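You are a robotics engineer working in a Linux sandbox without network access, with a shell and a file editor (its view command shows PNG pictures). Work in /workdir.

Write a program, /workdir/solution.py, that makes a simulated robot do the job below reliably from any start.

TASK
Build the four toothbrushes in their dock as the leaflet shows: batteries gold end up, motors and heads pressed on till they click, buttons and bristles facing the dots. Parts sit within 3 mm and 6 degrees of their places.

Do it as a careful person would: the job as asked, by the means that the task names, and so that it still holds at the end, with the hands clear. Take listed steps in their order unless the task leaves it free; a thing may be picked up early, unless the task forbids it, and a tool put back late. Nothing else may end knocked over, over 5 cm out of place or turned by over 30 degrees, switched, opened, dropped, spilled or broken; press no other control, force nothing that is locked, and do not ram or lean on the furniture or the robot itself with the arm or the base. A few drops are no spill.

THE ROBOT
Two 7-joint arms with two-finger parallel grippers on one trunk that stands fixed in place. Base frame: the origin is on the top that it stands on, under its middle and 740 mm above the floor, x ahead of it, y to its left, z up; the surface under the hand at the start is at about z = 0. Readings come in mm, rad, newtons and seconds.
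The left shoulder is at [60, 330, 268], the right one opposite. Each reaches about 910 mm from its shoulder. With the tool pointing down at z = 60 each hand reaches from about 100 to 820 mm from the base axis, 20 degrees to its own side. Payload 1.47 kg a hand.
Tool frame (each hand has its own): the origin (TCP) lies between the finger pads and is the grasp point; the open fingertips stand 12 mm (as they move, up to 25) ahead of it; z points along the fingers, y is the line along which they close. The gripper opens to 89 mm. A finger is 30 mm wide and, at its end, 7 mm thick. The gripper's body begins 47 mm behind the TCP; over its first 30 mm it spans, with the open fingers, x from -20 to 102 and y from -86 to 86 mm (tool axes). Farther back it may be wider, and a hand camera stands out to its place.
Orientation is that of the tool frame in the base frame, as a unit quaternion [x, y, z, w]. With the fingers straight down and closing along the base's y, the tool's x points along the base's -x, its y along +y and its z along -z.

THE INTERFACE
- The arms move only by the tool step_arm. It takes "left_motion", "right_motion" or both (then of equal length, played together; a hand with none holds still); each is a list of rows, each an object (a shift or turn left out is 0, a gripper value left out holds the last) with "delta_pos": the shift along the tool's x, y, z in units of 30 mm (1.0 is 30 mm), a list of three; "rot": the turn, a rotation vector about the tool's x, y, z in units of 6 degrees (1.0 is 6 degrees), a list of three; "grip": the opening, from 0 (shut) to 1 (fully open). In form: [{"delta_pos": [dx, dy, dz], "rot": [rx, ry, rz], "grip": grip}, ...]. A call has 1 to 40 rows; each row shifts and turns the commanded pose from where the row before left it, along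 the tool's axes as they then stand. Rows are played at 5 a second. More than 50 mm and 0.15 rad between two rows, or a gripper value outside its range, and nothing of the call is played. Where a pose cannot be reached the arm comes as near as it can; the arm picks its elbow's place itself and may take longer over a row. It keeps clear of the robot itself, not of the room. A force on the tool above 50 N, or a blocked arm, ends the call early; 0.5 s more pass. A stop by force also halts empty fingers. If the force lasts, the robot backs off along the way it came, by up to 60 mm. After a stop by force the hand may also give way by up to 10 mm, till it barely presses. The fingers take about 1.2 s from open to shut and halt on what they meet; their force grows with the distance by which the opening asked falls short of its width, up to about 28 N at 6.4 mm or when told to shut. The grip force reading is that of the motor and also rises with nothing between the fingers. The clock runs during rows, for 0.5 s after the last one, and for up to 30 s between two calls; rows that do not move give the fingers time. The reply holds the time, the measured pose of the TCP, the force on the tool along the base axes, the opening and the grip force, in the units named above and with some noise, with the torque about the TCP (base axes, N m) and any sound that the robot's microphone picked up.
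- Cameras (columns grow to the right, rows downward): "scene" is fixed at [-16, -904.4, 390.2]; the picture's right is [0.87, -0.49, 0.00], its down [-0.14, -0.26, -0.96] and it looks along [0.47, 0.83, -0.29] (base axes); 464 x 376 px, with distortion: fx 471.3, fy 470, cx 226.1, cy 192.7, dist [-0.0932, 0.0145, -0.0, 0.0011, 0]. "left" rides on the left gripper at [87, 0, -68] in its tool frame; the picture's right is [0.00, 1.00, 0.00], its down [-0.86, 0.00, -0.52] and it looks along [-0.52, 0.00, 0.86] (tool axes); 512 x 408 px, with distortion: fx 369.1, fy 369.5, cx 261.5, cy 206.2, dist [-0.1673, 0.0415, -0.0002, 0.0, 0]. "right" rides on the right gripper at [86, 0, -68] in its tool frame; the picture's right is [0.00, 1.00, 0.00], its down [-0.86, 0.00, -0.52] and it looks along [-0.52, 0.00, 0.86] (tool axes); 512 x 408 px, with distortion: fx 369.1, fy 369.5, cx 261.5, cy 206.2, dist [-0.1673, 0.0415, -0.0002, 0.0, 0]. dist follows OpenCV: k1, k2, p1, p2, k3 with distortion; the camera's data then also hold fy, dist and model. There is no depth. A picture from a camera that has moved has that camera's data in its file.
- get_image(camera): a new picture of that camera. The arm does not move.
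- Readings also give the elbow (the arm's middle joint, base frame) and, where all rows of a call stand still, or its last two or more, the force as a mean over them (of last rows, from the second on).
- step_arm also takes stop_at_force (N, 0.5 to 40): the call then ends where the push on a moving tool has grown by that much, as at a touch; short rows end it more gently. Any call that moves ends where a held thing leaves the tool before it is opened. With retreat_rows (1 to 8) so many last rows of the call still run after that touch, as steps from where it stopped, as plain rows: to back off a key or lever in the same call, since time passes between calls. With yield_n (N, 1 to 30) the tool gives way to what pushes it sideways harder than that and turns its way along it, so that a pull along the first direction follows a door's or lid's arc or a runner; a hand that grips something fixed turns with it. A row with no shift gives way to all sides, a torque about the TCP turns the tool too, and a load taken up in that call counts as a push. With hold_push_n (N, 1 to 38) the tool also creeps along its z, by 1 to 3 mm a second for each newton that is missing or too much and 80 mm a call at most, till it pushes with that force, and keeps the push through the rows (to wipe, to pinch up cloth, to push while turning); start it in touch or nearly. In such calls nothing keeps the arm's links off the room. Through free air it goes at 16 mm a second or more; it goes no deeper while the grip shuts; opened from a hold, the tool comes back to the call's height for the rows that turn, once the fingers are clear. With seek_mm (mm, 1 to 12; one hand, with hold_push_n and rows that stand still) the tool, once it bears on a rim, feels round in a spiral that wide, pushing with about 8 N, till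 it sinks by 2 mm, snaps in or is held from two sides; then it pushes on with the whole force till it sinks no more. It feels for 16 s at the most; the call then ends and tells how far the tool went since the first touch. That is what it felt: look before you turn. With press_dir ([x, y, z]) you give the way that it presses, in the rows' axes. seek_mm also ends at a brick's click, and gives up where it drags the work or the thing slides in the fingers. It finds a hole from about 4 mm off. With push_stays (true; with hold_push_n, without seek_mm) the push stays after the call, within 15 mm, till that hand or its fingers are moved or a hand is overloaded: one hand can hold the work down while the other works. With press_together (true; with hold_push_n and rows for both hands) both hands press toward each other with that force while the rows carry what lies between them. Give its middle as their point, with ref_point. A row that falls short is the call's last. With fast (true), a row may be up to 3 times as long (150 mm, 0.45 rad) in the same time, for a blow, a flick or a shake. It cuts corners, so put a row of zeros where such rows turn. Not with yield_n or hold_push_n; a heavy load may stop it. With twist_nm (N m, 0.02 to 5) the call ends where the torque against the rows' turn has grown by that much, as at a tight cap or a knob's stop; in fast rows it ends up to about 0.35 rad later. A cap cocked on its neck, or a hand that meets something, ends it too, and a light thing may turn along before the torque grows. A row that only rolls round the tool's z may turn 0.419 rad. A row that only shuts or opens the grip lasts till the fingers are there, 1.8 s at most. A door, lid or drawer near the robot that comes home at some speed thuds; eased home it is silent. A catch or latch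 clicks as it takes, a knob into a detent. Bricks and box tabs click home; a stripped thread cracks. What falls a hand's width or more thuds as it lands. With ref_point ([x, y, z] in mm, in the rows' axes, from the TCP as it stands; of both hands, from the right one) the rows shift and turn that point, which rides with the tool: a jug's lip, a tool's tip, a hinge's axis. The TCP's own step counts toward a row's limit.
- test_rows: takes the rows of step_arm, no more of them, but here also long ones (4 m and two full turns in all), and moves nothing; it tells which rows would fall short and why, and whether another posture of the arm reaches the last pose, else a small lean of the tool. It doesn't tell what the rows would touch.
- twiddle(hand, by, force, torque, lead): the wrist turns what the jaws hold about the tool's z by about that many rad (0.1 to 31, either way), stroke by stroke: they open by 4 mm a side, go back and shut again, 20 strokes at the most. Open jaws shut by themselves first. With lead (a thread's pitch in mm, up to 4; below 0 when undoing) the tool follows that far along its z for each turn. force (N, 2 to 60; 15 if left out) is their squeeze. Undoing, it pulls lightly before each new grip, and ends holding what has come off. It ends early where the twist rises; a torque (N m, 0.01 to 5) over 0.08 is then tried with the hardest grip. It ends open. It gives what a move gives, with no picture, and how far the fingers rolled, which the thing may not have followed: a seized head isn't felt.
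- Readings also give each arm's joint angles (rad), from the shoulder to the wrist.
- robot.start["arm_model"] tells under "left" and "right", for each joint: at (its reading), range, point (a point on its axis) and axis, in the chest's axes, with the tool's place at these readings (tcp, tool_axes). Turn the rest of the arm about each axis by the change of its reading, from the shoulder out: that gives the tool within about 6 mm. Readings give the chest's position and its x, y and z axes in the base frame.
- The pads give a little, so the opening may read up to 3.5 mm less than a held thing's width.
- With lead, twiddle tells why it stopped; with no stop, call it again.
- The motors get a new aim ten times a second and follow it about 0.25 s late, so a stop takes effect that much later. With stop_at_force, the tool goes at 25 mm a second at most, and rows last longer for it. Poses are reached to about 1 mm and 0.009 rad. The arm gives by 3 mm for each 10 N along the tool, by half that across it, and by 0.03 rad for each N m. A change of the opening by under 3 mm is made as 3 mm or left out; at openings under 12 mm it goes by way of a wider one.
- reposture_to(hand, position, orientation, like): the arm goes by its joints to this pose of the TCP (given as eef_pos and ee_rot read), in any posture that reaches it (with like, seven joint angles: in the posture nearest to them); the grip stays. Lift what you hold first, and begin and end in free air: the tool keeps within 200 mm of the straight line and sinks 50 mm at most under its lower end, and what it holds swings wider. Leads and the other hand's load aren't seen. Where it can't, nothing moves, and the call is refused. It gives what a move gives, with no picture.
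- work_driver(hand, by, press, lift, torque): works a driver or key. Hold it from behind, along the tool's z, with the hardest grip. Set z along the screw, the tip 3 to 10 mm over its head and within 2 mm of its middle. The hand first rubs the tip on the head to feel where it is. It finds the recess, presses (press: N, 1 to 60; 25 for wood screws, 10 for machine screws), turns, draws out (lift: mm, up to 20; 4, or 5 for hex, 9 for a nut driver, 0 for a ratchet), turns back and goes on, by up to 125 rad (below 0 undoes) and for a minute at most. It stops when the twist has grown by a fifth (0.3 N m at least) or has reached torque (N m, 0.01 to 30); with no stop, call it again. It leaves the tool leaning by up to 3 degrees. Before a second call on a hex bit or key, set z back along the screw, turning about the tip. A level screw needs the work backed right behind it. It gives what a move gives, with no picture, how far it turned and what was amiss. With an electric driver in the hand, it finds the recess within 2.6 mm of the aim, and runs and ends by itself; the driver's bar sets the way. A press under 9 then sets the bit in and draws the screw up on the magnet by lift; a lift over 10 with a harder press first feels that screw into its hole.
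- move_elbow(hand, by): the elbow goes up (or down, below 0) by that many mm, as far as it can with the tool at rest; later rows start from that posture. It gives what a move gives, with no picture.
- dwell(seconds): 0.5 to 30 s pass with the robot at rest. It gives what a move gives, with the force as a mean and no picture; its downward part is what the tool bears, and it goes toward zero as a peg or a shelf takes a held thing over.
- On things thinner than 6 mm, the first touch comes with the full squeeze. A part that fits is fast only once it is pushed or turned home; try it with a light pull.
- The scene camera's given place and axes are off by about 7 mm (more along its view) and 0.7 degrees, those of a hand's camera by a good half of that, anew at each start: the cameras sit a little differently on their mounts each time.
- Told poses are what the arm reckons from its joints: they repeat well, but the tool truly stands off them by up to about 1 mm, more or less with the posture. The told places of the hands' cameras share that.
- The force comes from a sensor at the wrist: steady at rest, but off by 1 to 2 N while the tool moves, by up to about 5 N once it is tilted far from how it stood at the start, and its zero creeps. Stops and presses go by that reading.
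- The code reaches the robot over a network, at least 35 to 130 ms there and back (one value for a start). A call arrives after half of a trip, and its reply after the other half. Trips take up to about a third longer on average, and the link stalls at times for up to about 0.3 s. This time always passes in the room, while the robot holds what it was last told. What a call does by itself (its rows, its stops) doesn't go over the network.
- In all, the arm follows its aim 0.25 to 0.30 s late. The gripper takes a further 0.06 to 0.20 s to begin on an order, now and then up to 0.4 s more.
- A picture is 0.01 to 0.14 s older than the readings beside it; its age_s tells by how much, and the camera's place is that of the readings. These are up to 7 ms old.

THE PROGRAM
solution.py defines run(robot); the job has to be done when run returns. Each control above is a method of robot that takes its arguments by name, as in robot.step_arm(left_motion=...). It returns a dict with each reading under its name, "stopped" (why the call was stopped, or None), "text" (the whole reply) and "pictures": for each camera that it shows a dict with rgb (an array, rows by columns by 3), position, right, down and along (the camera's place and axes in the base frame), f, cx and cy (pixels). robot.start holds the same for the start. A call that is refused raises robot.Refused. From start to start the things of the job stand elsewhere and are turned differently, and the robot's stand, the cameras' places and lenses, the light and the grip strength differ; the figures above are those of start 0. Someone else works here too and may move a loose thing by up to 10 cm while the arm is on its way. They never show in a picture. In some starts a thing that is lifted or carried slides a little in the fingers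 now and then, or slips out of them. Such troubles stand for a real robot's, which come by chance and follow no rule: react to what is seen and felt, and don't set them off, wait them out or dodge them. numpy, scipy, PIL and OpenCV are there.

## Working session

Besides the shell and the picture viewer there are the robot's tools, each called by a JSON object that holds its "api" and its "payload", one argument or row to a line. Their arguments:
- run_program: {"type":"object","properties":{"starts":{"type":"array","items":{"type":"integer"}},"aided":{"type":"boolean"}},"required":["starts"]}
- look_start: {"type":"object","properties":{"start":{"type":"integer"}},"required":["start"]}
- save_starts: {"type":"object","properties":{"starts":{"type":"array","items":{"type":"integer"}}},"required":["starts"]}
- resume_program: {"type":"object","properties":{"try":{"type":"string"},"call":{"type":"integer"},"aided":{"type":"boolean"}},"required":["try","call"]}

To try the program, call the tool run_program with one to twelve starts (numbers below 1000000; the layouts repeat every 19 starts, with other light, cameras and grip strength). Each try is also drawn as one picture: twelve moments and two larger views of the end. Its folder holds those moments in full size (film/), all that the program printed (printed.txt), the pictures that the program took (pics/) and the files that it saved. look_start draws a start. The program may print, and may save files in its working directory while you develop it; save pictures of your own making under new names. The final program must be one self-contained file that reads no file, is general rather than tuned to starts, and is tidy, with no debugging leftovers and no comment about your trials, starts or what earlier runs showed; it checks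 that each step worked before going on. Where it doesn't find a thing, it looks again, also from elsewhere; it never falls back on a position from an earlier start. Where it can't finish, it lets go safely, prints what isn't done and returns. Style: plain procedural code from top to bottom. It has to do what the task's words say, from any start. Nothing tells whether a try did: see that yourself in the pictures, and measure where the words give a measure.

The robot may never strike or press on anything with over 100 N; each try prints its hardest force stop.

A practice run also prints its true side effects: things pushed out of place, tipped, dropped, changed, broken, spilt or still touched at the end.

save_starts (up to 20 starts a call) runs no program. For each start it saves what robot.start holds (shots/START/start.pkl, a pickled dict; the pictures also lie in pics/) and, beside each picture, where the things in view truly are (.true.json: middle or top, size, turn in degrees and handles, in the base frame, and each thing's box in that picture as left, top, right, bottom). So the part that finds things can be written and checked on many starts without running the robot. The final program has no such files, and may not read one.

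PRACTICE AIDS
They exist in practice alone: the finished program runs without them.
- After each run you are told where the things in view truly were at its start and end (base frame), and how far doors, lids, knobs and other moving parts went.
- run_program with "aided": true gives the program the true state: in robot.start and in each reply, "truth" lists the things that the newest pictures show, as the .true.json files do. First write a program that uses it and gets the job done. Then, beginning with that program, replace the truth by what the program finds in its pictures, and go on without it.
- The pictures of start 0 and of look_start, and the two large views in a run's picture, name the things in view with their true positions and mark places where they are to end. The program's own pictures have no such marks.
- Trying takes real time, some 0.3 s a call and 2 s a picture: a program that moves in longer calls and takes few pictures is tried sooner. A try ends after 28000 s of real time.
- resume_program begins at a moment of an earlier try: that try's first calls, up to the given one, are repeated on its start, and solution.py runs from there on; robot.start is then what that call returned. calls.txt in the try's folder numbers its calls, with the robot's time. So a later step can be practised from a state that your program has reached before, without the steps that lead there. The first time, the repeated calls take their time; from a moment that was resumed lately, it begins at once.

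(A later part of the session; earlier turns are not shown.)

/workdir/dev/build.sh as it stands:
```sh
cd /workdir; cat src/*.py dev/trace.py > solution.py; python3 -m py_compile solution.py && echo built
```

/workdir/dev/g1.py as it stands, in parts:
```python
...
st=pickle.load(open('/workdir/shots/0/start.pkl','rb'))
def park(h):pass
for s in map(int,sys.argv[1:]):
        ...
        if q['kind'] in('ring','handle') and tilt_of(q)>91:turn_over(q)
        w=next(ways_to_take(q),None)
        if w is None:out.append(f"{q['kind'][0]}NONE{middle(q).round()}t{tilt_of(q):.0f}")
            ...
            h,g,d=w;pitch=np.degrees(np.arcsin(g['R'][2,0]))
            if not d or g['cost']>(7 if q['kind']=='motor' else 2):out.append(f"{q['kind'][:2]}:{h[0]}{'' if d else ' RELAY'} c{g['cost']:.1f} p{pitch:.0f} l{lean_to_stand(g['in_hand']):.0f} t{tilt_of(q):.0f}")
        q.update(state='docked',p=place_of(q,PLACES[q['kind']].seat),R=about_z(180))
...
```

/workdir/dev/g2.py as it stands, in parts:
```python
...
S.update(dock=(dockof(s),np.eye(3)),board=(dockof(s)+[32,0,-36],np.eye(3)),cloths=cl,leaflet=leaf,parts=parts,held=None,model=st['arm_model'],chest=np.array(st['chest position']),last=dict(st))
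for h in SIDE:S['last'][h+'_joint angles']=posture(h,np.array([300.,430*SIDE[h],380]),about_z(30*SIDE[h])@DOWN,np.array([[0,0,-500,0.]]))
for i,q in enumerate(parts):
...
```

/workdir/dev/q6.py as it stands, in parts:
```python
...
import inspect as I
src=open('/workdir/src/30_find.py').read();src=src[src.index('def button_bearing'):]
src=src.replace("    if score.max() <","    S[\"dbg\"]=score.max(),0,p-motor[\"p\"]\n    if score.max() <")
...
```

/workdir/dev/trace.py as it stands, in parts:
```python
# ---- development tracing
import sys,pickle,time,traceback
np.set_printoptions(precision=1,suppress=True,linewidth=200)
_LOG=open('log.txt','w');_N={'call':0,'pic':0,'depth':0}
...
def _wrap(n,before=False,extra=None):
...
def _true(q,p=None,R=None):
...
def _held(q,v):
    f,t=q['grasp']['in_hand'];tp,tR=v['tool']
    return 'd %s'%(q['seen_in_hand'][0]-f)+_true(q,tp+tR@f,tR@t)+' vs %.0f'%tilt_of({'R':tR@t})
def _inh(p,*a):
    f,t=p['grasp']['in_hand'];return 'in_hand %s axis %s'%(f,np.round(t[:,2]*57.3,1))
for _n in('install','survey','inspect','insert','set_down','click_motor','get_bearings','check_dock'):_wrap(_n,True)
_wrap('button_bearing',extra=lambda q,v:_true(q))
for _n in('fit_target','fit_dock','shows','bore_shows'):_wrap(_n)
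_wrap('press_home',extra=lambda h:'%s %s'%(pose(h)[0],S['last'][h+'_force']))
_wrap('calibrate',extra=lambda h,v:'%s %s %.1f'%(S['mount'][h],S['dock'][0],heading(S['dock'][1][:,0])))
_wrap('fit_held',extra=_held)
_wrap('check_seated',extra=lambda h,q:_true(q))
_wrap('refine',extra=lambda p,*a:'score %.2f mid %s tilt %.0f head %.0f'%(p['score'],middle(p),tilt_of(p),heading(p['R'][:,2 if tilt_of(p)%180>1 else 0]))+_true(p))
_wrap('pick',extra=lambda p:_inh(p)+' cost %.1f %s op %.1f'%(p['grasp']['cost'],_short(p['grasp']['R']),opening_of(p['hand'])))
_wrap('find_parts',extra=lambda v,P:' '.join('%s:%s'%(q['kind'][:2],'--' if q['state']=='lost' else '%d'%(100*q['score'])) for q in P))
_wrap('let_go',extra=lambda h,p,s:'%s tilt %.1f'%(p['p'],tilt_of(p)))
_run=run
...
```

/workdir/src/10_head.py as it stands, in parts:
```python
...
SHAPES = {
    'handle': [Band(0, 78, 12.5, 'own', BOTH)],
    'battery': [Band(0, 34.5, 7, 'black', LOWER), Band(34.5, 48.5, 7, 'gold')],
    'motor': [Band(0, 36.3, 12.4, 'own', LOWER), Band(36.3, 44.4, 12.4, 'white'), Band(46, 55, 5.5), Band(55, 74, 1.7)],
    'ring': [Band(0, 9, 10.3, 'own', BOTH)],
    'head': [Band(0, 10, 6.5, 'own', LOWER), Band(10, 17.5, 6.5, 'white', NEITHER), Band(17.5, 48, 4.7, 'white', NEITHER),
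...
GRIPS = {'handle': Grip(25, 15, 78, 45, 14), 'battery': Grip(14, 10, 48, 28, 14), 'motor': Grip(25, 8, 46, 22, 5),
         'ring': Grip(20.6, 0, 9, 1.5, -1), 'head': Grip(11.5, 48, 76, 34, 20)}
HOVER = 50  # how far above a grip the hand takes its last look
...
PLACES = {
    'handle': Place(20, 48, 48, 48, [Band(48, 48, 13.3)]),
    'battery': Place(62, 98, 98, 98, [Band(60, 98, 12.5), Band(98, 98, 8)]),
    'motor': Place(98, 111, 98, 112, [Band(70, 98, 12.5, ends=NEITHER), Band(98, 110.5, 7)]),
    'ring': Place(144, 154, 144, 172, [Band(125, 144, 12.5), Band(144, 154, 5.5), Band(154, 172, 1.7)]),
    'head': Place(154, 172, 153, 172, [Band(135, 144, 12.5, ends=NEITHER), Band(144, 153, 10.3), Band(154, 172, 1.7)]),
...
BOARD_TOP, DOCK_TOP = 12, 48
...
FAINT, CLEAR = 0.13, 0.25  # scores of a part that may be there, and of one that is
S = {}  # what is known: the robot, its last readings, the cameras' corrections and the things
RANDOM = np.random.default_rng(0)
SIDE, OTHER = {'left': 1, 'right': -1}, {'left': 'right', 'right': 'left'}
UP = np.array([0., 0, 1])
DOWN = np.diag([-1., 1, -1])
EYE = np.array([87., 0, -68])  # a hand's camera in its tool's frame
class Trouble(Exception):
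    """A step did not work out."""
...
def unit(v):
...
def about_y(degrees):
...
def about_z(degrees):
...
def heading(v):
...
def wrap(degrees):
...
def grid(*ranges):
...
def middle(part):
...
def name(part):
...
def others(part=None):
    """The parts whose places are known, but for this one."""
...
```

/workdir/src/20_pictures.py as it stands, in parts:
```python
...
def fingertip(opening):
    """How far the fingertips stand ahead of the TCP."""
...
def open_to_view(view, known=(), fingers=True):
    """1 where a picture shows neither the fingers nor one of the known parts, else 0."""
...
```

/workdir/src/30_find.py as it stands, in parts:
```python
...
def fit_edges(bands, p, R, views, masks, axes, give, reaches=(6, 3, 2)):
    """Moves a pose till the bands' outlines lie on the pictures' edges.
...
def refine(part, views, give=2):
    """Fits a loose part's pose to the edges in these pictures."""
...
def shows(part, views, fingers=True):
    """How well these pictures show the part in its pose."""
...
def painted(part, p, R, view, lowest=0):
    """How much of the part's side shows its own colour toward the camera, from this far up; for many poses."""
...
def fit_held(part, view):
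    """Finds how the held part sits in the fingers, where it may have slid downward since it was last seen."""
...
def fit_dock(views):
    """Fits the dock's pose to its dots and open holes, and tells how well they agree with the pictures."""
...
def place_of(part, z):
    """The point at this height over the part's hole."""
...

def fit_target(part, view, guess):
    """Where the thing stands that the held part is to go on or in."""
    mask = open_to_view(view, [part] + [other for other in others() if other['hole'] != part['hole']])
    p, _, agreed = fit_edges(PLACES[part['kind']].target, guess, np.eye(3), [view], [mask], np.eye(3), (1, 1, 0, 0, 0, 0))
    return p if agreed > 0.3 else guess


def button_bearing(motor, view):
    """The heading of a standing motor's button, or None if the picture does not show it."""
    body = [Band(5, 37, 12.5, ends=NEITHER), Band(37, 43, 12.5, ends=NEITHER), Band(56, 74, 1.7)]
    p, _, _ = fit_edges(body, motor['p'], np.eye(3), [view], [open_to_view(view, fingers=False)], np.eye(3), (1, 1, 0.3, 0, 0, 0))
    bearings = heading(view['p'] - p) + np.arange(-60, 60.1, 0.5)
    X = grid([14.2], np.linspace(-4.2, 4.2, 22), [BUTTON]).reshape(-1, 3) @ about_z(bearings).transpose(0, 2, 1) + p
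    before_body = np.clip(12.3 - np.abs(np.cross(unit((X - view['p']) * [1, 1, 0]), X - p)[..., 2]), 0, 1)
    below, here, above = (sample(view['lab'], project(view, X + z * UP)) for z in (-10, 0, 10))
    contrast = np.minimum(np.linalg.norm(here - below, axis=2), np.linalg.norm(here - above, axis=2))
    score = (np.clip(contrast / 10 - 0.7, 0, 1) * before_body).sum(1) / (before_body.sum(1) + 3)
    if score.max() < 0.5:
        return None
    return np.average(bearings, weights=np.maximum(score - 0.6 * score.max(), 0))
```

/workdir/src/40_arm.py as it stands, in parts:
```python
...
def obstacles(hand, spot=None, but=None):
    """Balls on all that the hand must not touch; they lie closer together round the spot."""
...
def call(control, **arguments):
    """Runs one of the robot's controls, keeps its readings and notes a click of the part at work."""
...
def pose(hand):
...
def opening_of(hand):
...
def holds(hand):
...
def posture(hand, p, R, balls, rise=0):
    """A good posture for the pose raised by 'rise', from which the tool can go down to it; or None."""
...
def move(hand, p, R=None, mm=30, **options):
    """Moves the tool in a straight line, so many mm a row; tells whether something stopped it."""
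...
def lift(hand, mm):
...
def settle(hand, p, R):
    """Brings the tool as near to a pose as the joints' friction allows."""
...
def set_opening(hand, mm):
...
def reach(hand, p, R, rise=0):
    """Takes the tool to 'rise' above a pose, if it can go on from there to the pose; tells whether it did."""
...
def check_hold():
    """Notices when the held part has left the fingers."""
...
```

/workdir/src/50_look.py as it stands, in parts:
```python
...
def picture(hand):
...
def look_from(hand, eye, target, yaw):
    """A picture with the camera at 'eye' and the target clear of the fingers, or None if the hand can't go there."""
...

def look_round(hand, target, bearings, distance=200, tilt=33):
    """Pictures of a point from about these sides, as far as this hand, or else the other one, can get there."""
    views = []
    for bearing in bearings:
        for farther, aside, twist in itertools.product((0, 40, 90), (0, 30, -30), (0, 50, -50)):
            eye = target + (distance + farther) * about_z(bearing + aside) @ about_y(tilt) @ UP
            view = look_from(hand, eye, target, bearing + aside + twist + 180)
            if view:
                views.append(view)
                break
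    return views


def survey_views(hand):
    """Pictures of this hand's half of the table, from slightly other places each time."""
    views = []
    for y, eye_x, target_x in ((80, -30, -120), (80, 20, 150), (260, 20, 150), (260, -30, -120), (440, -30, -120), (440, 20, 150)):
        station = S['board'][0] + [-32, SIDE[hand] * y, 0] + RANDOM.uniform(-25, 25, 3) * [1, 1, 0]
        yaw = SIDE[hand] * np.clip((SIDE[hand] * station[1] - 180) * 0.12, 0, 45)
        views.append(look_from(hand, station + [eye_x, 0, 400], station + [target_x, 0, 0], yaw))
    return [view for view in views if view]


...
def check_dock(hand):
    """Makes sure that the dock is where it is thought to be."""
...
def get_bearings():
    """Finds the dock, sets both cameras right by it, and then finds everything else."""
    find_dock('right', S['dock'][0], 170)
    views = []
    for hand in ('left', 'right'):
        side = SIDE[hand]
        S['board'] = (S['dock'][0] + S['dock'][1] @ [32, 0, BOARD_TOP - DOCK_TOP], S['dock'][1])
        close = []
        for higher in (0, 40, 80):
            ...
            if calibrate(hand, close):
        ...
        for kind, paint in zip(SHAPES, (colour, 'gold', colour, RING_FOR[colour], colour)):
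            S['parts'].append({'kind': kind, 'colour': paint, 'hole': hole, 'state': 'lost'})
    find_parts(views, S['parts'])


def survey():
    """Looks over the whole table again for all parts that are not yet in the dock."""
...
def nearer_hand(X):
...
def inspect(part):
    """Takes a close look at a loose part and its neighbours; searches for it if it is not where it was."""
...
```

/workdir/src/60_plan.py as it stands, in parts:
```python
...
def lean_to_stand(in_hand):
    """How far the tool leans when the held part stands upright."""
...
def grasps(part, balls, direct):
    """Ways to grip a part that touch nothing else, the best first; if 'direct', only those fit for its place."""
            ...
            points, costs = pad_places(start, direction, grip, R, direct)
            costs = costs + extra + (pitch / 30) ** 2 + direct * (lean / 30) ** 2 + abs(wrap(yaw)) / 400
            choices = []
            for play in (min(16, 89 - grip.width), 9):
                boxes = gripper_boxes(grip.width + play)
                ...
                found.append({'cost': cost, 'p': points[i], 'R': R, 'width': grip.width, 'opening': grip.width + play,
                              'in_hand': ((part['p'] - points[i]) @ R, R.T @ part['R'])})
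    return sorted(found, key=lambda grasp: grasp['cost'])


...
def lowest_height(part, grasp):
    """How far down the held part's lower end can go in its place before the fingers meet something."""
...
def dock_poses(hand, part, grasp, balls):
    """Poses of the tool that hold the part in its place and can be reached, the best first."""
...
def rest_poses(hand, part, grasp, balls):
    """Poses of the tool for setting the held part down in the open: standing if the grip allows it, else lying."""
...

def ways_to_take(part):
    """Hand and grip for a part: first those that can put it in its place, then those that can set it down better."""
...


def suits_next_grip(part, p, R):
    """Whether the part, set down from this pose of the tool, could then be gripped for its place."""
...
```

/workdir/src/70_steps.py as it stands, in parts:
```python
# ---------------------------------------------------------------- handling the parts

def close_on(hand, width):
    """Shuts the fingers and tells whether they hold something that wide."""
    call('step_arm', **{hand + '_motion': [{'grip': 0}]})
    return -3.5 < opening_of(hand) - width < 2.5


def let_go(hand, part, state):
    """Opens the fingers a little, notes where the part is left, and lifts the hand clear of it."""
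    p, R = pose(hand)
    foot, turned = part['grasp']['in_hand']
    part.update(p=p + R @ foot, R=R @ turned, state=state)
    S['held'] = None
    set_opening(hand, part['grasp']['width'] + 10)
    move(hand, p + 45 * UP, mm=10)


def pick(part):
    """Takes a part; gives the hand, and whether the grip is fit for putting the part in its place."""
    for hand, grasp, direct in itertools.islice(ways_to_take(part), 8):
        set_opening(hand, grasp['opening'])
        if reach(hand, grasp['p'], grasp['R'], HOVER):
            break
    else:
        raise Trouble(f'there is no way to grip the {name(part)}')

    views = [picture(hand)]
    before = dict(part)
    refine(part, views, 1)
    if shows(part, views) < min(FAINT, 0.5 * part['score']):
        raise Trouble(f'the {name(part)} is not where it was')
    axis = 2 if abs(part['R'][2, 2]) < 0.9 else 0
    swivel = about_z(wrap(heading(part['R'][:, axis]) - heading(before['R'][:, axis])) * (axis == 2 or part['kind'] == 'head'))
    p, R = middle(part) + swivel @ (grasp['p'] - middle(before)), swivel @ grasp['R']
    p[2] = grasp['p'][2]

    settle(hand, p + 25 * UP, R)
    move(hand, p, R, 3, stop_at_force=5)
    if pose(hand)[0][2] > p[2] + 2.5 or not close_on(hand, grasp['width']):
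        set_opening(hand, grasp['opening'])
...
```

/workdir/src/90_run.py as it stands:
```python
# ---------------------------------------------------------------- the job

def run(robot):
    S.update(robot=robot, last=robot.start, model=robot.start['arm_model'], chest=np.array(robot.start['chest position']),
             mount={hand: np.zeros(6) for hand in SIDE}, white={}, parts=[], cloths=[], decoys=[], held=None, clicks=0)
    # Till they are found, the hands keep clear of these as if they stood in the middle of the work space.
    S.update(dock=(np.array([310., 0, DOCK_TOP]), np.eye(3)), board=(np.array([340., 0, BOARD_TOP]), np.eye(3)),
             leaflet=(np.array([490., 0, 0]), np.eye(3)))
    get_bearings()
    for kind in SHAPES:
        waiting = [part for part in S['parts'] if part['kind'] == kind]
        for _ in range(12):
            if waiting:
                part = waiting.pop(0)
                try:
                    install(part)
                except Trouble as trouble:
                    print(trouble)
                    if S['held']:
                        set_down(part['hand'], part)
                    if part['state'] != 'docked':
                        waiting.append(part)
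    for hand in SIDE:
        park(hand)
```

```bash
cd /workdir && python3 - <<'EOF'
def sub(f,a,b):
    s=open(f).read();assert s.count(a)==1,(f,a,s.count(a));open(f,'w').write(s.replace(a,b))
def cut(f,a,b,new):
    s=open(f).read();i=s.index(a);j=s.index(b,i) if b else len(s);open(f,'w').write(s[:i]+new+s[j:])
F='src/50_look.py'
cut(F,'def look_round','def survey_views','''def look_round(hand, target, bearings, distance=200, tilt=33):
    """Pictures of a point from about these sides, by this hand or, where it cannot get there, by the other."""
    hands, views = [one for one in (hand, OTHER[hand]) if not holds(one)], []
    for bearing in bearings:
        for one, farther, aside, twist in itertools.product(hands, (0, 40, 90), (0, 30, -30), (0, 50, -50)):
            eye = target + (distance + farther) * about_z(bearing + aside) @ about_y(tilt) @ UP
            view = look_from(one, eye, target, bearing + aside + twist + 180)
            if view:
                views.append(view)
                break
    return views


''')
sub(F,"'hole': hole, 'state': 'lost'})","'hole': hole, 'state': 'lost', 'setbacks': 0, 'clicked': False})")
F='src/30_find.py'
cut(F,'def fit_target','def button_bearing','''def part_below(part):
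    """The part that this one goes on or in, or None for a handle."""
    return S['parts'][S['parts'].index(part) - 1] if part['kind'] != 'handle' else None


def fit_target(part, view):
    """Where the thing stands that the held part is to go on or in, and whether the picture shows it there."""
    guess = place_of(part, 0) if part['kind'] == 'handle' else part_below(part)['p'] * [1, 1, 0]
    mask = open_to_view(view, [part] + [other for other in others() if other['hole'] != part['hole']])
    sight = unit(view['p'] - place_of(part, PLACES[part['kind']].rim))
    p, _, agreed = fit_edges(PLACES[part['kind']].target, guess, np.eye(3), [view], [mask], about_z(heading(sight)),
                             (0.1 + sight[2] ** 2, 1.2, 0, 0, 0, 0))
    return (p, True) if agreed > 0.3 else (guess, False)


def fit_seated(part, view):
    """Fits a part to a picture of its place, and tells whether it sits there."""
    place = PLACES[part['kind']]
    p, R = place_of(part, place.seat), S['dock'][1] @ about_z(180)
    hidden = max(place.shoulder - place.seat, 0)
    bands = [band._replace(low=max(band.low, hidden), ends=(False, band.ends[1]))
             for band in SHAPES[part['kind']] if band.high > hidden]
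    mask = open_to_view(view, [other for other in others(part) if other['hole'] != part['hole']])
    found, _, agreed = fit_edges(bands, p, R, [view], [mask], np.eye(3), (0.6, 0.6, 3, 0, 0, 0), (8, 4, 2))
    part.update(p=found * [1, 1, 0] + place.seat * UP, R=R)
    S['note']('seated', name(part), (found - p).round(1), round(agreed, 2), painted(part, p[None], R[None], view, hidden).round(2))
    return agreed > 0.2 and found[2] < place.seat + 3.5 and painted(part, p[None], R[None], view, hidden)[0] > 0.2


''')
sub(F,"    return S['parts'][S['parts'].index(part) - 1] if part['kind'] != 'handle' else None\n",
"    stack = [other for other in S['parts'] if other['hole'] == part['hole']]\n    return dict(zip(SHAPES, [None] + stack))[part['kind']]\n")
F='src/60_plan.py'
sub(F,"abs(wrap(yaw)) / 400\n","abs(wrap(yaw)) / 400\n            costs += 3 * (direct and abs(unit(EYE - 10 * UP) @ R.T @ part['R'][:, 2]) > 0.92)  # seen end on, a slide is hard to tell\n")
sub(F,"'in_hand': ((part['p'] - points[i]) @ R, R.T @ part['R'])})\n    return sorted(found, key=lambda grasp: grasp['cost'])",
 "'in_hand': ((part['p'] - points[i]) @ R, R.T @ part['R']), 'down': -R[2]})\n    return sorted(found, key=lambda grasp: grasp['cost'] + RANDOM.uniform(0, 0.8 * part['setbacks']))")
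cut(F,'def ways_to_take','def suits_next_grip','''def ways_to_take(part, aims):
    """Hands and grips for a part, a few for each aim: True is to put it in its place, False to set it down."""
    first = nearer_hand(middle(part))
    for direct, hand in itertools.product(aims, (first, OTHER[first])):
        if np.linalg.norm(middle(part)[:2] - S['model'][hand]['point'][0][:2]) > 800:
            continue
        park(OTHER[hand])
        balls = obstacles(hand, middle(part))
        around = obstacles(hand, place_of(part, PLACES[part['kind']].rim), part)
        ways = grasps(part, balls, direct)
        if direct:
            ways = [grasp for grasp in ways if grasp['cost'] < 10.5]
        else:
            ways.sort(key=lambda grasp: lean_to_stand(grasp['in_hand']) > 61 and part['kind'] != 'ring')
        good = (grasp for grasp in ways[:80] if posture(hand, grasp['p'], grasp['R'], balls, HOVER) is not None
                and next((dock_poses if direct else rest_poses)(hand, part, grasp, around), None))
        for grasp in itertools.islice(good, 4):
            yield hand, grasp, direct


''')
open('src/70_steps.py','w').write('''# ---------------------------------------------------------------- handling the parts

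def close_on(hand, width):
    """Shuts the fingers and tells whether they hold something that wide."""
    call('step_arm', **{hand + '_motion': [{'grip': 0}]})
    return -3.5 < opening_of(hand) - width < 2.5


def let_go(part, state):
    """Opens the fingers a little, notes where the part is left, and lifts the hand clear of it."""
    (p, R), (foot, turned) = pose(part['hand']), part['grasp']['in_hand']
    part.update(p=p + R @ foot, R=R @ turned, state=state)
    S['held'] = None
    set_opening(part['hand'], part['grasp']['width'] + 10)
    move(part['hand'], p + 45 * UP, mm=10)


def pick(part, aims=(True, False)):
    """Takes a loose part, and tells whether the grip is fit for putting it in its place."""
    for hand, grasp, direct in ways_to_take(part, aims):
        set_opening(hand, grasp['opening'])
        if reach(hand, grasp['p'], grasp['R'], HOVER):
            break
    else:
        part['hemmed_in'] = True
        raise Trouble(f'there is no way to grip the {name(part)}')

    views = [picture(hand)]
    before = dict(part)
    refine(part, views, 1)
    if shows(part, views) < min(FAINT, 0.5 * part['score']):
        raise Trouble(f'the {name(part)} is not where it was')
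    axis = 2 if abs(part['R'][2, 2]) < 0.9 else 0
    swivel = about_z(wrap(heading(part['R'][:, axis]) - heading(before['R'][:, axis])) * (axis == 2 or part['kind'] == 'head'))
    p, R = middle(part) + swivel @ (grasp['p'] - middle(before)), swivel @ grasp['R']
    p[2] = grasp['p'][2]

    settle(hand, p + 25 * UP, R)
    move(hand, p, R, 3, stop_at_force=5)
    if pose(hand)[0][2] > p[2] + 2.5 or not close_on(hand, grasp['width']):
        set_opening(hand, grasp['opening'])
        lift(hand, HOVER)
        raise Trouble(f'the fingers missed the {name(part)}')

    foot, turned = grasp['in_hand']
    if part['kind'] == 'head':
        front = turned[:, 0] @ np.array([[0, 1, 0], np.cross([0, 1, 0], turned[:, 2])]).T
        turned = turned @ about_z(np.round(heading(front) / 90) * 90 - heading(front)).T
    grasp.update(p=p, R=R, in_hand=(foot + (p - pose(hand)[0])[2] * R[2], turned))
    part.update(state='held', grasp=grasp, hand=hand)
    S['held'] = part
    move(hand, p + HOVER * UP, mm=12)
    check_hold()
    return direct


def set_down(part):
    """Sets the held part down in the open, from where it can be taken with a better grip, or else where it was."""
    hand, grasp = part['hand'], part['grasp']
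    view = picture(hand)
    check_hold()
    fit_held(part, view)
    poses = itertools.islice(rest_poses(hand, part, grasp, obstacles(hand)), 16)
    for p, R in itertools.chain((rest for rest in poses if suits_next_grip(part, *rest)), [(grasp['p'], grasp['R'])]):
        if reach(hand, p, R, HOVER):
            break
    else:
        p, R = pose(hand)[0] * [1, 1, 0], pose(hand)[1]
    move(hand, p - UP, R, 3, stop_at_force=4)
    check_hold()
    let_go(part, 'loose')


def make_room(part):
    """Takes the nearest loose neighbour of a part elsewhere."""
    near = [other for other in others(part) if other['state'] == 'loose' and not other.get('moved_aside')]
    other = min(near, key=lambda other: np.linalg.norm(middle(other) - middle(part)), default=None)
    if other and np.linalg.norm(middle(other) - middle(part)) < 100:
        other['moved_aside'] = True
        inspect(other)
        pick(other, (False,))
        set_down(other)


def carry_to_place(part):
    """Brings the held part over its place, and gives a picture from there."""
    hand, place, grasp = part['hand'], PLACES[part['kind']], part['grasp']
    poses = itertools.islice(dock_poses(hand, part, grasp, obstacles(hand, place_of(part, place.rim))), 6)
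    if not any(reach(hand, p, R, place.top + 36 - lowest_height(part, grasp)) for p, R in poses):
        raise Trouble(f'the {name(part)} cannot be brought to its place')
    return look_at_held(part)


def look_at_held(part):
    view = picture(part['hand'])
    check_hold()
    fit_held(part, view)
    return view


def line_up(part, view, height):
    """Brings the held part's lower end upright to this height over its target, and gives that target."""
    target, _ = fit_target(part, view)
    foot, turned = part['grasp']['seen']
    R = Rotation.align_vectors([UP], [part['R'][:, 2]])[0].as_matrix() @ view['tool'][1]
    if part['kind'] == 'head':
        R = about_z(heading(-S['dock'][1][:, 0]) - heading(R @ turned[:, 0])) @ R
    settle(part['hand'], target + height * UP - R @ foot, R)
    return target


def insert(part):
    """Carries the held part to its place and lowers it in, feeling round for the opening if it meets the rim."""
    hand, place, grasp = part['hand'], PLACES[part['kind']], part['grasp']
    view = carry_to_place(part)
    if not fit_dock([view]) and not fit_target(part, view)[1]:
        check_dock(OTHER[hand])
        view = carry_to_place(part)
    line_up(part, view, place.top + 12)
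    target = line_up(part, look_at_held(part), place.rim + 3)

    # The camera tells least about the direction in which it looks, so the opening is sought mostly along that.
    R = pose(hand)[1]
    spots = grid(np.arange(-5, 5.1, 0.25), np.arange(-3, 3.1, 0.25), [0]).reshape(-1, 3)
    chance = (1 + ((spots / [1.8, 1, 1]) ** 2).sum(1)) ** -2.5
    spots = spots @ about_z(heading(R[:, 0])).T + target - R @ grasp['seen'][0] * [1, 1, 0]
    near = np.exp(-(cdist(spots, spots) / 0.7) ** 4)

    def depth():
        return place.rim - (pose(hand)[0] + R @ grasp['in_hand'][0])[2]

    for attempt in range(28):
        move(hand, pose(hand)[0] - (place.rim - depth() - lowest_height(part, grasp) + 0.5) * UP, mm=1.5, stop_at_force=4)
        check_hold()
        if depth() < 4.5 and (attempt % 5 == 0 or depth() < -2):
            look_at_held(part)
        if depth() >= 4.5:
            return
        p = pose(hand)[0] * [1, 1, 0]
        chance *= 1 - 0.85 * near[np.linalg.norm(spots - p, axis=1).argmin()]
        lift(hand, max(depth(), 0) + 2.5)
        move(hand, pose(hand)[0] + spots[(near @ chance).argmax()] - p, stop_at_force=4)
    lift(hand, place.top + 25 - place.rim)
    raise Trouble(f'the {name(part)} would not go in')


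def press_home(part):
    """Presses the gripped part down, harder each time, till it clicks."""
    for force in (18, 24, 30):
        if not part['clicked']:
            call('step_arm', **{part['hand'] + '_motion': [{'delta_pos': [0, 0, 0]}] * 6}, hold_push_n=force)


def is_seated(part):
    """Looks whether a part sits in its place, from a second side if the first leaves a doubt."""
    spot = place_of(part, PLACES[part['kind']].top)
    for bearing in (180, 0):
        for view in look_round(part['hand'], spot, (bearing,), 200, 45 if bearing else 25):
            fit_dock([view])
            if fit_seated(part, view):
                return True
    return False


def bring(part):
    """Brings a part from wherever it lies into its place."""
    if part.pop('hemmed_in', False) and part['setbacks'] > 1:
        make_room(part)
    for _ in range(4):
        inspect(part)
        if pick(part):
            break
        set_down(part)
    else:
        raise Trouble(f'the {name(part)} could not be set down for a better grip')
    insert(part)
    if part['kind'] == 'head':
        press_home(part)
    let_go(part, 'docked')
    if not is_seated(part):
        part['state'] = 'lost'
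        raise Trouble(f'the {name(part)} does not sit in its place')


# ---------------------------------------------------------------- turning and pressing in the dock

def reach_round(part, height):
    """Lowers the open fingers to this height on a part in the dock, with the camera before it; gives the tool's pose."""
    p, R = part['p'] + (height + fingertip(GRIPS[part['kind']].width)) * UP, S['dock'][1] @ DOWN
    for hand in (part['hand'], OTHER[part['hand']]):
        set_opening(hand, GRIPS[part['kind']].width + 10)
        if reach(hand, p, R, HOVER):
            part['hand'] = hand
            settle(hand, p + 20 * UP, R)
            settle(hand, p, R)
            return p, R
    raise Trouble(f'the {name(part)} cannot be reached in the dock')


def turn_hand(hand, degrees):
    """Turns the upright tool on the spot."""
    rows = int(abs(degrees) / 15) + 1
    call('step_arm', **{hand + '_motion': [{'rot': [0, 0, float(-degrees / rows / 6)]}] * rows})


def off_the_dot(bearing):
    return wrap(heading(-S['dock'][1][:, 0]) - bearing)


def click_motor(motor):
    """Turns the motor on its handle till the button faces the dot, and presses it home."""
    p, R = reach_round(motor, 30)
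    hand = motor['hand']
    for attempt in range(12):
        bearing = button_bearing(motor, picture(hand))
        error = 100 * SIDE[hand] if bearing is None else off_the_dot(bearing)
        motor['done'] = motor['clicked'] and abs(error) < 2 + attempt / 6
        if motor['done']:
            break
        if error * SIDE[hand] < -15:
            turn_hand(hand, -error)
        if not close_on(hand, 25):
            break
        turn_hand(hand, error)
        if abs(error) < 15:
            press_home(motor)
        set_opening(hand, 35)
        settle(hand, p, R)
    set_opening(hand, 35)
    lift(hand, HOVER)


def click_head(head, degrees=0):
    """Grips a head on its motor, presses it home and turns it, with the whole brush, by so much."""
    reach_round(head, 48)
    hand = head['hand']
    turn_hand(hand, -degrees)
    if close_on(hand, GRIPS['head'].width):
        press_home(head)
        turn_hand(hand, degrees)
    set_opening(hand, GRIPS['head'].width + 10)
    lift(hand, HOVER)


def face_the_dot(head):
    """Checks that a brush's bristles and button face the dot, turns it if they don't, and tells whether they do."""
    motor = part_below(part_below(head))
    for _ in range(3):
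        spot = place_of(head, 180)
        above, before = (look_round(head['hand'], spot, (180,), *stand) for stand in ((170, 15), (150, 65)))
        refine(head, above + before)
        bearings = [heading(head['R'][:, 0])] + [button_bearing(motor, view) for view in before]
        errors = np.array([off_the_dot(bearing) for bearing in bearings if bearing is not None])
        S['note']('facing', name(head), errors)
        if np.abs(errors).max() < 4.5 or abs(errors.mean()) < 2:
            break
        click_head(head, errors.mean())
    return np.abs(errors).max() < 6


def install(part):
    """Does what is left to do for one part."""
    S['at_work'] = part
    if part['state'] != 'docked':
        bring(part)
    if part['kind'] == 'motor':
        click_motor(part)
    elif part['kind'] == 'head':
        if not part['clicked']:
            click_head(part)
        part['done'] = part['clicked'] and face_the_dot(part)
    else:
        part['done'] = True
    if not part['done']:
        if not is_seated(part):
            part['state'] = 'lost'
        raise Trouble(f'the {name(part)} is not yet clicked on facing its dot')


def recover(part):
    """After a setback: empties the hand, and finds out where a part that was lost has gone."""
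    if S['held']:
        set_down(S['held'])
    if part['state'] == 'lost' and 'hand' in part and is_seated(part):
        part['state'] = 'docked'
    if any(other['state'] == 'lost' for other in S['parts']):
        survey()


''')
open('src/90_run.py','w').write('''# ---------------------------------------------------------------- the job

def attempt(step, *arguments):
    """Runs a step; if it fails, prints why. Tells whether it worked."""
    try:
        step(*arguments)
        return True
    except (Trouble, S['robot'].Refused) as trouble:
        print(f'Setback: {trouble}')
        return False


def run(robot):
    S.update(robot=robot, last=robot.start, model=robot.start['arm_model'], chest=np.array(robot.start['chest position']),
             mount={hand: np.zeros(6) for hand in SIDE}, white={}, parts=[], cloths=[], decoys=[], held=None, at_work={})
    # Till they are found, the hands keep clear of these as if they stood in the middle of the work space.
    S.update(dock=(np.array([310., 0, DOCK_TOP]), np.eye(3)), board=(np.array([340., 0, BOARD_TOP]), np.eye(3)),
             leaflet=(np.array([490., 0, 0]), np.eye(3)))
    if not any(attempt(get_bearings) for _ in range(3)):
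        print('Not done: none of the toothbrushes is built.')
        return

    for kind in SHAPES:
        waiting = [part for part in S['parts'] if part['kind'] == kind
                   and (kind == 'handle' or part_below(part)['state'] == 'docked')]
        while waiting:
            part = waiting.pop(0)
            if not attempt(install, part):
                part['setbacks'] += 1
                any(attempt(recover, part) for _ in range(3))
                if part['setbacks'] < 7:
                    waiting.append(part)

    for hand in SIDE:
        attempt(park, hand)
    left = [f"{name(part)} of brush {part['hole'] + 1}" for part in S['parts'] if not part['done']]
    print('Not done: ' + ', '.join(left) if left else 'All four toothbrushes are built.')
''')
sub('src/50_look.py',"'clicked': False})","'clicked': False, 'done': False})")
T='dev/trace.py'
sub(T,"q['seen_in_hand'][0]-f)","q['grasp']['seen'][0]-f)+' foot %s'%f")
sub(T,"'get_bearings','check_dock'):","'get_bearings','check_dock','recover','make_room','click_head'):")
sub(T,"_wrap('press_home',extra=lambda h:'%s %s'%(pose(h)[0],S['last'][h+'_force']))","_wrap('press_home',extra=lambda q:'%s %s %s'%(q['clicked'],pose(q['hand'])[0],S['last'][q['hand']+'_force']))")
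sub(T,"_wrap('check_seated',extra=lambda h,q:_true(q))","_wrap('is_seated',extra=lambda q:_true(q))")
sub(T,"_wrap('pick',extra=lambda p:","_wrap('pick',extra=lambda p,*a:p['hand']+' '+")
sub(T,"extra=lambda h,p,s:'%s tilt","extra=lambda p,s:'%s tilt")
sub(T,"import sys,pickle,time,traceback","import sys,pickle,time,traceback\n_print=print")
EOF
sed -i 's/^def park(h):pass/def park(h):pass\nPARK=lambda h:posture(h,np.array([260.,560*SIDE[h],380]),about_z(45*SIDE[h])@DOWN,np.array([[0,0,-500,0.]]))/; s/posture(h,np.array(\[300.,430\*SIDE\[h\],380\]),about_z(30\*SIDE\[h\])@DOWN,np.array(\[\[0,0,-500,0.\]\]))/PARK(h)/; s/q\[.hole.\]=i%4/q["hole"]=i%4;q["setbacks"]=0/; s/ways_to_take(q)/ways_to_take(q,(True,False))/' dev/g1.py dev/g2.py
sed -i "s/if not d or g\['cost'\]>/if not d or h!=nearer_hand(middle(q)) or g['cost']>/" dev/g1.py
bash dev/build.sh; export OMP_NUM_THREADS=1 OPENBLAS_NUM_THREADS=1; (python3 dev/g1.py 19 20 21 22 23 24 25 26 27 > v/o1.txt 2>&1 &  python3 dev/g1.py 28 29 30 31 32 33 34 35 36 37 > v/o2.txt 2>&1; wait); cat v/o1.txt v/o2.txt
```

```text
built
0 40s mo:r c8.0 p30 l60 t90
1 37s ha:l c6.0 p0 l46 t46 | bNONE[451. -55.  19.]t90 | mo:r c8.5 p30 l60 t90 | mo:r RELAY c4.1 p22 l112 t90 | mo:r RELAY c5.0 p0 l90 t90 | ri:l c4.9 p15 l15 t0
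2 35s mo:r RELAY c3.4 p0 l90 t90 | ri:r c2.6 p15 l15 t0 | ri:r c2.0 p-15 l15 t0
3 34s mo:r RELAY c1.8 p0 l90 t90 | mo:r RELAY c4.8 p-30 l60 t90 | ri:r c2.4 p-15 l15 t0
4 29s mo:r RELAY c2.9 p0 l90 t90 | ri:r c4.3 p0 l0 t0
5 35s ha:l c6.8 p38 l52 t90 | mo:r c8.5 p30 l60 t90 | mo:r RELAY c4.7 p0 l90 t90 | mo:r c9.4 p30 l60 t90 | ri:r RELAY c4.5 p-30 l30 t0 | ri:r RELAY c5.5 p-7 l97 t90
6 41s ba:l RELAY c2.6 p22 l112 t90 | mo:r RELAY c1.9 p7 l97 t90 | mo:r RELAY c6.4 p-15 l90 t90 | mo:r c8.3 p45 l45 t90 | ri:r RELAY c0.4 p15 l105 t90
7 43s ri:r RELAY c5.3 p15 l59 t44
8 37s ha:l RELAY c3.5 p-15 l105 t90 | ba:r c9.0 p53 l37 t90 | mo:r c8.6 p30 l60 t90 | mo:r RELAY c2.2 p15 l105 t90 | mo:r RELAY c1.9 p0 l90 t90 | mo:r RELAY c3.5 p15 l105 t90 | ri:r RELAY c4.9 p-7 l97 t90
9 31s ha:l c5.5 p38 l52 t90 | mo:r c8.5 p30 l60 t90 | ri:r c4.7 p22 l1 t22
10 42s ha:l c5.7 p0 l45 t45 | mo:r RELAY c2.8 p-7 l97 t90 | ri:r RELAY c4.5 p-30 l30 t0
11 34s 
12 41s mo:r c9.4 p30 l60 t90 | mo:r RELAY c4.4 p7 l82 t90 | ri:l c1.7 p15 l15 t0
13 32s mo:r c9.0 p30 l60 t90 | mo:r RELAY c2.9 p7 l97 t90 | mo:r RELAY c5.1 p0 l90 t90 | ri:l c2.6 p0 l0 t0
14 42s mo:r RELAY c1.9 p-7 l97 t90 | ri:r RELAY c4.8 p15 l75 t90 | ri:r RELAY c4.9 p0 l90 t90
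15 35s ba:r c9.0 p53 l37 t90 | mo:r RELAY c3.4 p15 l105 t90 | mo:r c8.5 p60 l30 t90 | ri:l c2.4 p0 l0 t0 | ri:r RELAY c2.3 p-30 l90 t90
16 40s mo:r RELAY c6.5 p7 l90 t90 | mo:r c9.6 p38 l52 t90 | ri:r RELAY c6.3 p22 l93 t71 | ri:r c2.2 p15 l15 t0
17 36s ba:r c9.2 p30 l60 t90 | mo:r RELAY c2.8 p0 l90 t90 | mo:r c7.3 p30 l60 t90 | mo:r RELAY c2.0 p0 l90 t90
18 29s ha:l c5.5 p38 l52 t90 | ba:r c9.0 p53 l38 t90 | ba:l RELAY c5.2 p38 l128 t90 | mo:r RELAY c10.1 p-38 l52 t90 | mo:r RELAY c2.0 p-7 l97 t90 | mo:r RELAY c2.9 p-7 l97 t90 | ri:r RELAY c6.4 p60 l60 t0
```

{"api": "run_program", "payload": {
  "starts": [65],
  "aided": true
}}

```text
start 65: the program ran to its end; ended at 2349 s after 1622 calls; force stops 0; side effects: none; picture: runs/020_start65/film.png
truly, at the start (base frame, mm): blue brush handle middle [345.0, 382.0, 51.0], turned -7.0 degrees; toothbrush battery middle [179.0, 185.0, 7.0], turned 90.0 degrees; yellow name ring middle [224.0, -362.0, 17.0], turned -142.0 degrees; pink brush handle middle [497.0, -32.0, 51.0], turned 138.0 degrees; toothbrush battery middle [237.0, 182.0, 37.0], turned -146.0 degrees; green name ring middle [266.0, -320.0, 17.0], turned -100.0 degrees; orange brush handle middle [472.0, 344.0, 51.0], turned 146.0 degrees; toothbrush battery middle [297.0, 165.0, 37.0], turned -103.0 degrees; teal brush handle middle [559.0, 244.0, 12.0], turned -98.0 degrees; toothbrush battery middle [317.0, 346.0, 37.0], turned -90.0 degrees; blue brush motor middle [496.0, -228.0, 24.0], turned -169.0 degrees; blue brush head middle [360.0, -344.0, 50.0], turned -90.0 degrees; pink brush motor middle [407.0, -281.0, 24.0], turned 64.0 degrees; pink brush head middle [360.0, -220.0, 50.0], turned -90.0 degrees; orange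 brush motor middle [563.0, -320.0, 12.0], turned -33.0 degrees; orange brush head middle [360.0, -406.0, 50.0], turned -90.0 degrees
truly, at the end (base frame, mm): blue brush handle middle [330.0, 61.0, 59.0], turned -8.0 degrees; yellow name ring middle [331.0, 61.0, 149.0], turned 152.0 degrees; pink brush handle middle [330.0, 0.0, 59.0], turned 140.0 degrees; green name ring middle [329.0, 0.0, 149.0], turned -22.0 degrees; orange brush handle middle [330.0, -60.0, 59.0], turned 149.0 degrees; purple name ring middle [330.0, -60.0, 149.0], turned 95.0 degrees; teal brush handle middle [330.0, -119.0, 59.0], turned -124.0 degrees; toothbrush battery middle [330.0, -120.0, 87.0], turned -98.0 degrees; red name ring middle [330.0, -120.0, 149.0], turned 173.0 degrees; blue brush motor middle [330.0, 61.0, 135.0], turned -90.0 degrees; blue brush head middle [328.0, 61.0, 192.0], turned -91.0 degrees; pink brush motor middle [330.0, 0.0, 135.0], turned -86.0 degrees; pink brush head middle [328.0, 0.0, 192.0], turned -86.0 degrees; orange brush motor middle [330.0, -60.0, 135.0], turned -85.0 degrees; orange brush head middle [327.0, -60.0, 192.0], turned -86.0 degrees; teal brush motor middle [330.0, -119.0, 135.0], turned -91.0 degrees
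Setback: the fingers missed the yellow ring
All four toothbrushes are built.
```

```bash
cd /workdir && L=runs/020_start65/log.txt; grep -E "OFF|OPENING|TROUBLE|END|CRASH|REFUSED" $L | cut -c1-150; grep -E " seated " $L | awk '{$1="";printf "%s;",$0}'; echo; awk '/install pink head/{c=1} c' $L | cut -c1-160 | head -42; grep -E "button_bearing" $L | awk '{printf "%s %s %s/%s; ",$1,$3,$7,$NF}'
```

```text
[441|68]   REFUSED reposture_to it found no way there; nothing moved [0.87, -0.3, 0.36, 2.65, 1.94, -0.28, -0.24] [0.27, -0.18, 0.16, 2.48, 1.35, 0.53
[910|130]   fit_held orange motor view -> None d [ 0.  -0.4  0. ] foot [27.9 -0.  48.7] T[-5.7 -0.5  1.4] tilt 11 yaw -56.0 OFF vs 0
[917|131]   fit_held orange motor view -> None d [ 0.  -0.4  0. ] foot [27.9 -0.  48.7] T[-5.5 -0.1  1.1] tilt 10 yaw -56.0 OFF vs 0
[921|132]   fit_held orange motor view -> None d [ 0.  -0.4  0. ] foot [27.9 -0.  48.7] T[-5.8 -0.4  0.8] tilt 11 yaw -56.0 OFF vs 0
[1121|156]   TROUBLE pick the fingers missed the yellow ring
[1121|156]  TROUBLE install the fingers missed the yellow ring
[1206|167]   REFUSED reposture_to it found no way there; nothing moved [1.02, -0.24, 0.55, 2.64, 1.61, -0.3, -1.21] [0.95, -0.3, 0.25, 2.52, 0.75, 0.3
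[1620|227] END real 1406 cpu 115 sim 2349
 seated blue handle [-0. -0.5 -1.1] 0.94 [1.]; seated pink handle [-0.1 -0.2 -1.1] 0.75 [1.]; seated orange handle [-0.1 -0.3 -1. ] 0.88 [1.]; seated teal handle [-0.1 -0.1 -1.1] 0.82 [1.]; seated gold battery [-0.1 -0.7 -1.5] 0.74 [0.9]; seated gold battery [ 0. -0.3 -0.4] 0.99 [0.2]; seated gold battery [-0. -0.6 -1.3] 0.8 [0.4]; seated gold battery [-0. -0.7 -0.7] 0.76 [0.9]; seated blue motor [-0. -0.7 -0.2] 0.69 [0.9]; seated pink motor [-0.1 -0. 0.1] 0.75 [0.8]; seated orange motor [-0. -0.2 0.6] 0.72 [0.9]; seated teal motor [-0. 0.4 -0.3] 0.71 [0.8]; seated green ring [ 0. 0.2 -0.5] 0.96 [1.]; seated purple ring [ 0.1 0.1 -0.3] 0.95 [0.7]; seated red ring [-0. -0.1 -1.3] 0.95 [1.]; seated yellow ring [ 0. 0.2 -0.1] 0.98 [0.7]; seated blue head [0.1 0.3 0.5] 0.57 [0.5]; seated pink head [0. 0.1 1.1] 0.55 [0.7]; seated orange head [0. 0.3 0.5] 0.6 [0.8]; seated teal head [0.1 0.4 0.5] 0.65 [0.8];
[1399|196] > install pink head
[1399|196]  > inspect pink head
[1410|199]   refine pink head (view,view,view) -> None score 0.37 mid [ 362.6 -220.2   50.1] tilt 0 head 180 T[-1.6  0.2 -0.1] tilt 0 yaw -90.0
[1416|200]   refine pink head (view) 1 -> None score 0.37 mid [ 362.6 -220.3   50.1] tilt 0 head 180 T[-1.6  0.3 -0.1] tilt 0 yaw -90.0
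[1416|200]   shows pink head (view) -> 0.30 
[1424|200]  pick pink head -> True right in_hand [ 0.   0.  58.9] axis [  0.    0.  -57.3] cost 0.3 R(yaw -0.2 pitch 0.0) op 11.5
[1424|200]  > insert pink head
[1429|201]   fit_held pink head view -> None d [-0.1 -0.3 -0. ] foot [ 0.   0.  58.9] T[-1.2 -0.7  0.1] tilt 0 yaw -90.0 vs 0
[1429|201]   fit_dock (view) -> True 
[1429|201]   fit_target pink head view -> ([329.9   0.4   0. ],True) 
[1435|202]   fit_held pink head view -> None d [ 0.  -0.5  0. ] foot [ 0.   0.  58.9] T[-1.7 -0.7  0.2] tilt 0 yaw -90.0 vs 0
[1435|202]   fit_target pink head view -> ([330.    0.2   0. ],True) 
[1441|202]     stop [330.0, 0.8, 224.1] [-0.5, -0.6, -0.5]  []
[1442|202]     sound [332.1, 2.2, 213.0] [-1.3, -0.8, 12.1] None ['heard: snap']
[1442|202]  press_home pink head -> None True [332.1   2.2 213. ] [-1.3, -0.8, 12.1]
[1444|202]  let_go pink head docked -> None [332.1   2.4 154.1] tilt 0.2
[1449|203]   fit_dock (view) -> False 
[1449|203]   seated pink head [0.  0.1 1.1] 0.55 [0.7]
[1449|203]  is_seated pink head -> True  T[-0.1 -0.1  0. ] tilt 0 yaw -90.0
[1456|205]  refine pink head (view,view) -> None score 0.37 mid [331.2   0.2 192. ] tilt 0 head 180 T[-1.2 -0.3 -0. ] tilt 0 yaw -90.0
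[1456|205]  button_bearing pink motor view -> -187.82  T[0. 1. 0.] tilt 0 yaw -90.0
[1456|205]  facing pink head [0.3 7.7]
[1456|205]  > click_head pink head 4.01
[1467|205]   press_home pink head -> None True [331.    0.2 226.5] [-0.2, -0.6, 0.4]
[1478|207]  refine pink head (view,view) -> None score 0.37 mid [330.9   0.3 192. ] tilt 0 head 179 T[-0.9 -0.3 -0. ] tilt 0 yaw -86.0
[1478|207]  button_bearing pink motor view -> -177.70  T[0. 0. 0.] tilt 0 yaw -86.0
[1478|207]  facing pink head [ 0.4 -2.4]
[1478|207] > install orange head
[1478|207]  > inspect orange head
[1489|210]   refine orange head (view,view,view) -> None score 0.44 mid [ 362.7 -406.3   50.1] tilt 0 head -179 T[-1.7  0.3 -0.1] tilt 0 yaw -90.0
[1495|211]   refine orange head (view) 1 -> None score 0.44 mid [ 362.7 -406.4   50.1] tilt 0 head -179 T[-1.7  0.4 -0.1] tilt 0 yaw -90.0
[1495|211]   shows orange head (view) -> 0.37 
[1503|211]  pick orange head -> True right in_hand [ 0.   0.  58.7] axis [  0.    0.  -57.3] cost 0.3 R(yaw 0.7 pitch 0.0) op 11.5
[1503|211]  > insert orange head
[1509|212]   fit_held orange head view -> None d [-0.  -0.6 -0. ] foot [ 0.   0.  58.7] T? vs 0
[1509|212]   fit_dock (view) -> True 
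[1509|212]   fit_target orange head view -> ([330.3 -59.8   0. ],True) 
[1516|213]   fit_held orange head view -> None d [ 0.1 -0.4  0. ] foot [ 0.   0.  58.7] T? vs 0
[1516|213]   fit_target orange head view -> ([330.1 -59.8   0. ],True) 
[1522|213]     stop [330.5, -59.8, 225.2] [-0.6, -0.8, 1.6]  []
[1523|213]     sound [331.9, -58.9, 212.6] [-0.7, -0.9, 10.2] None ['heard: snap']
[1523|213]  press_home orange head -> None True [331.9 -58.9 212.6] [-0.7, -0.9, 10.2]
[667|97] blue None/-169.0; [673|98] blue None/91.0; [679|99] blue None/-9.0; [685|100] blue 160.35/-109.0; [692|101] blue 179.75/-90.0; [699|102] blue -179.74/-90.0; [801|115] pink None/-169.0; [811|116] pink None/90.0; [817|117] pink None/-9.0; [823|118] pink 162.76/-108.0; [834|119] pink 178.74/-91.0; [841|120] pink -179.91/-90.0; [949|134] orange 212.61/-55.0; [955|135] orange 181.38/-88.0; [962|136] orange -178.90/-89.0; [1081|151] teal 177.27/T?; [1088|152] teal -179.94/T?; [1399|196] blue None/-90.0; [1456|205] pink -187.82/-90.0; [1478|207] pink -177.70/-86.0; [1537|216] orange -189.18/T?; [1558|218] orange -182.74/T?; [1616|227] teal None/T?; 
```

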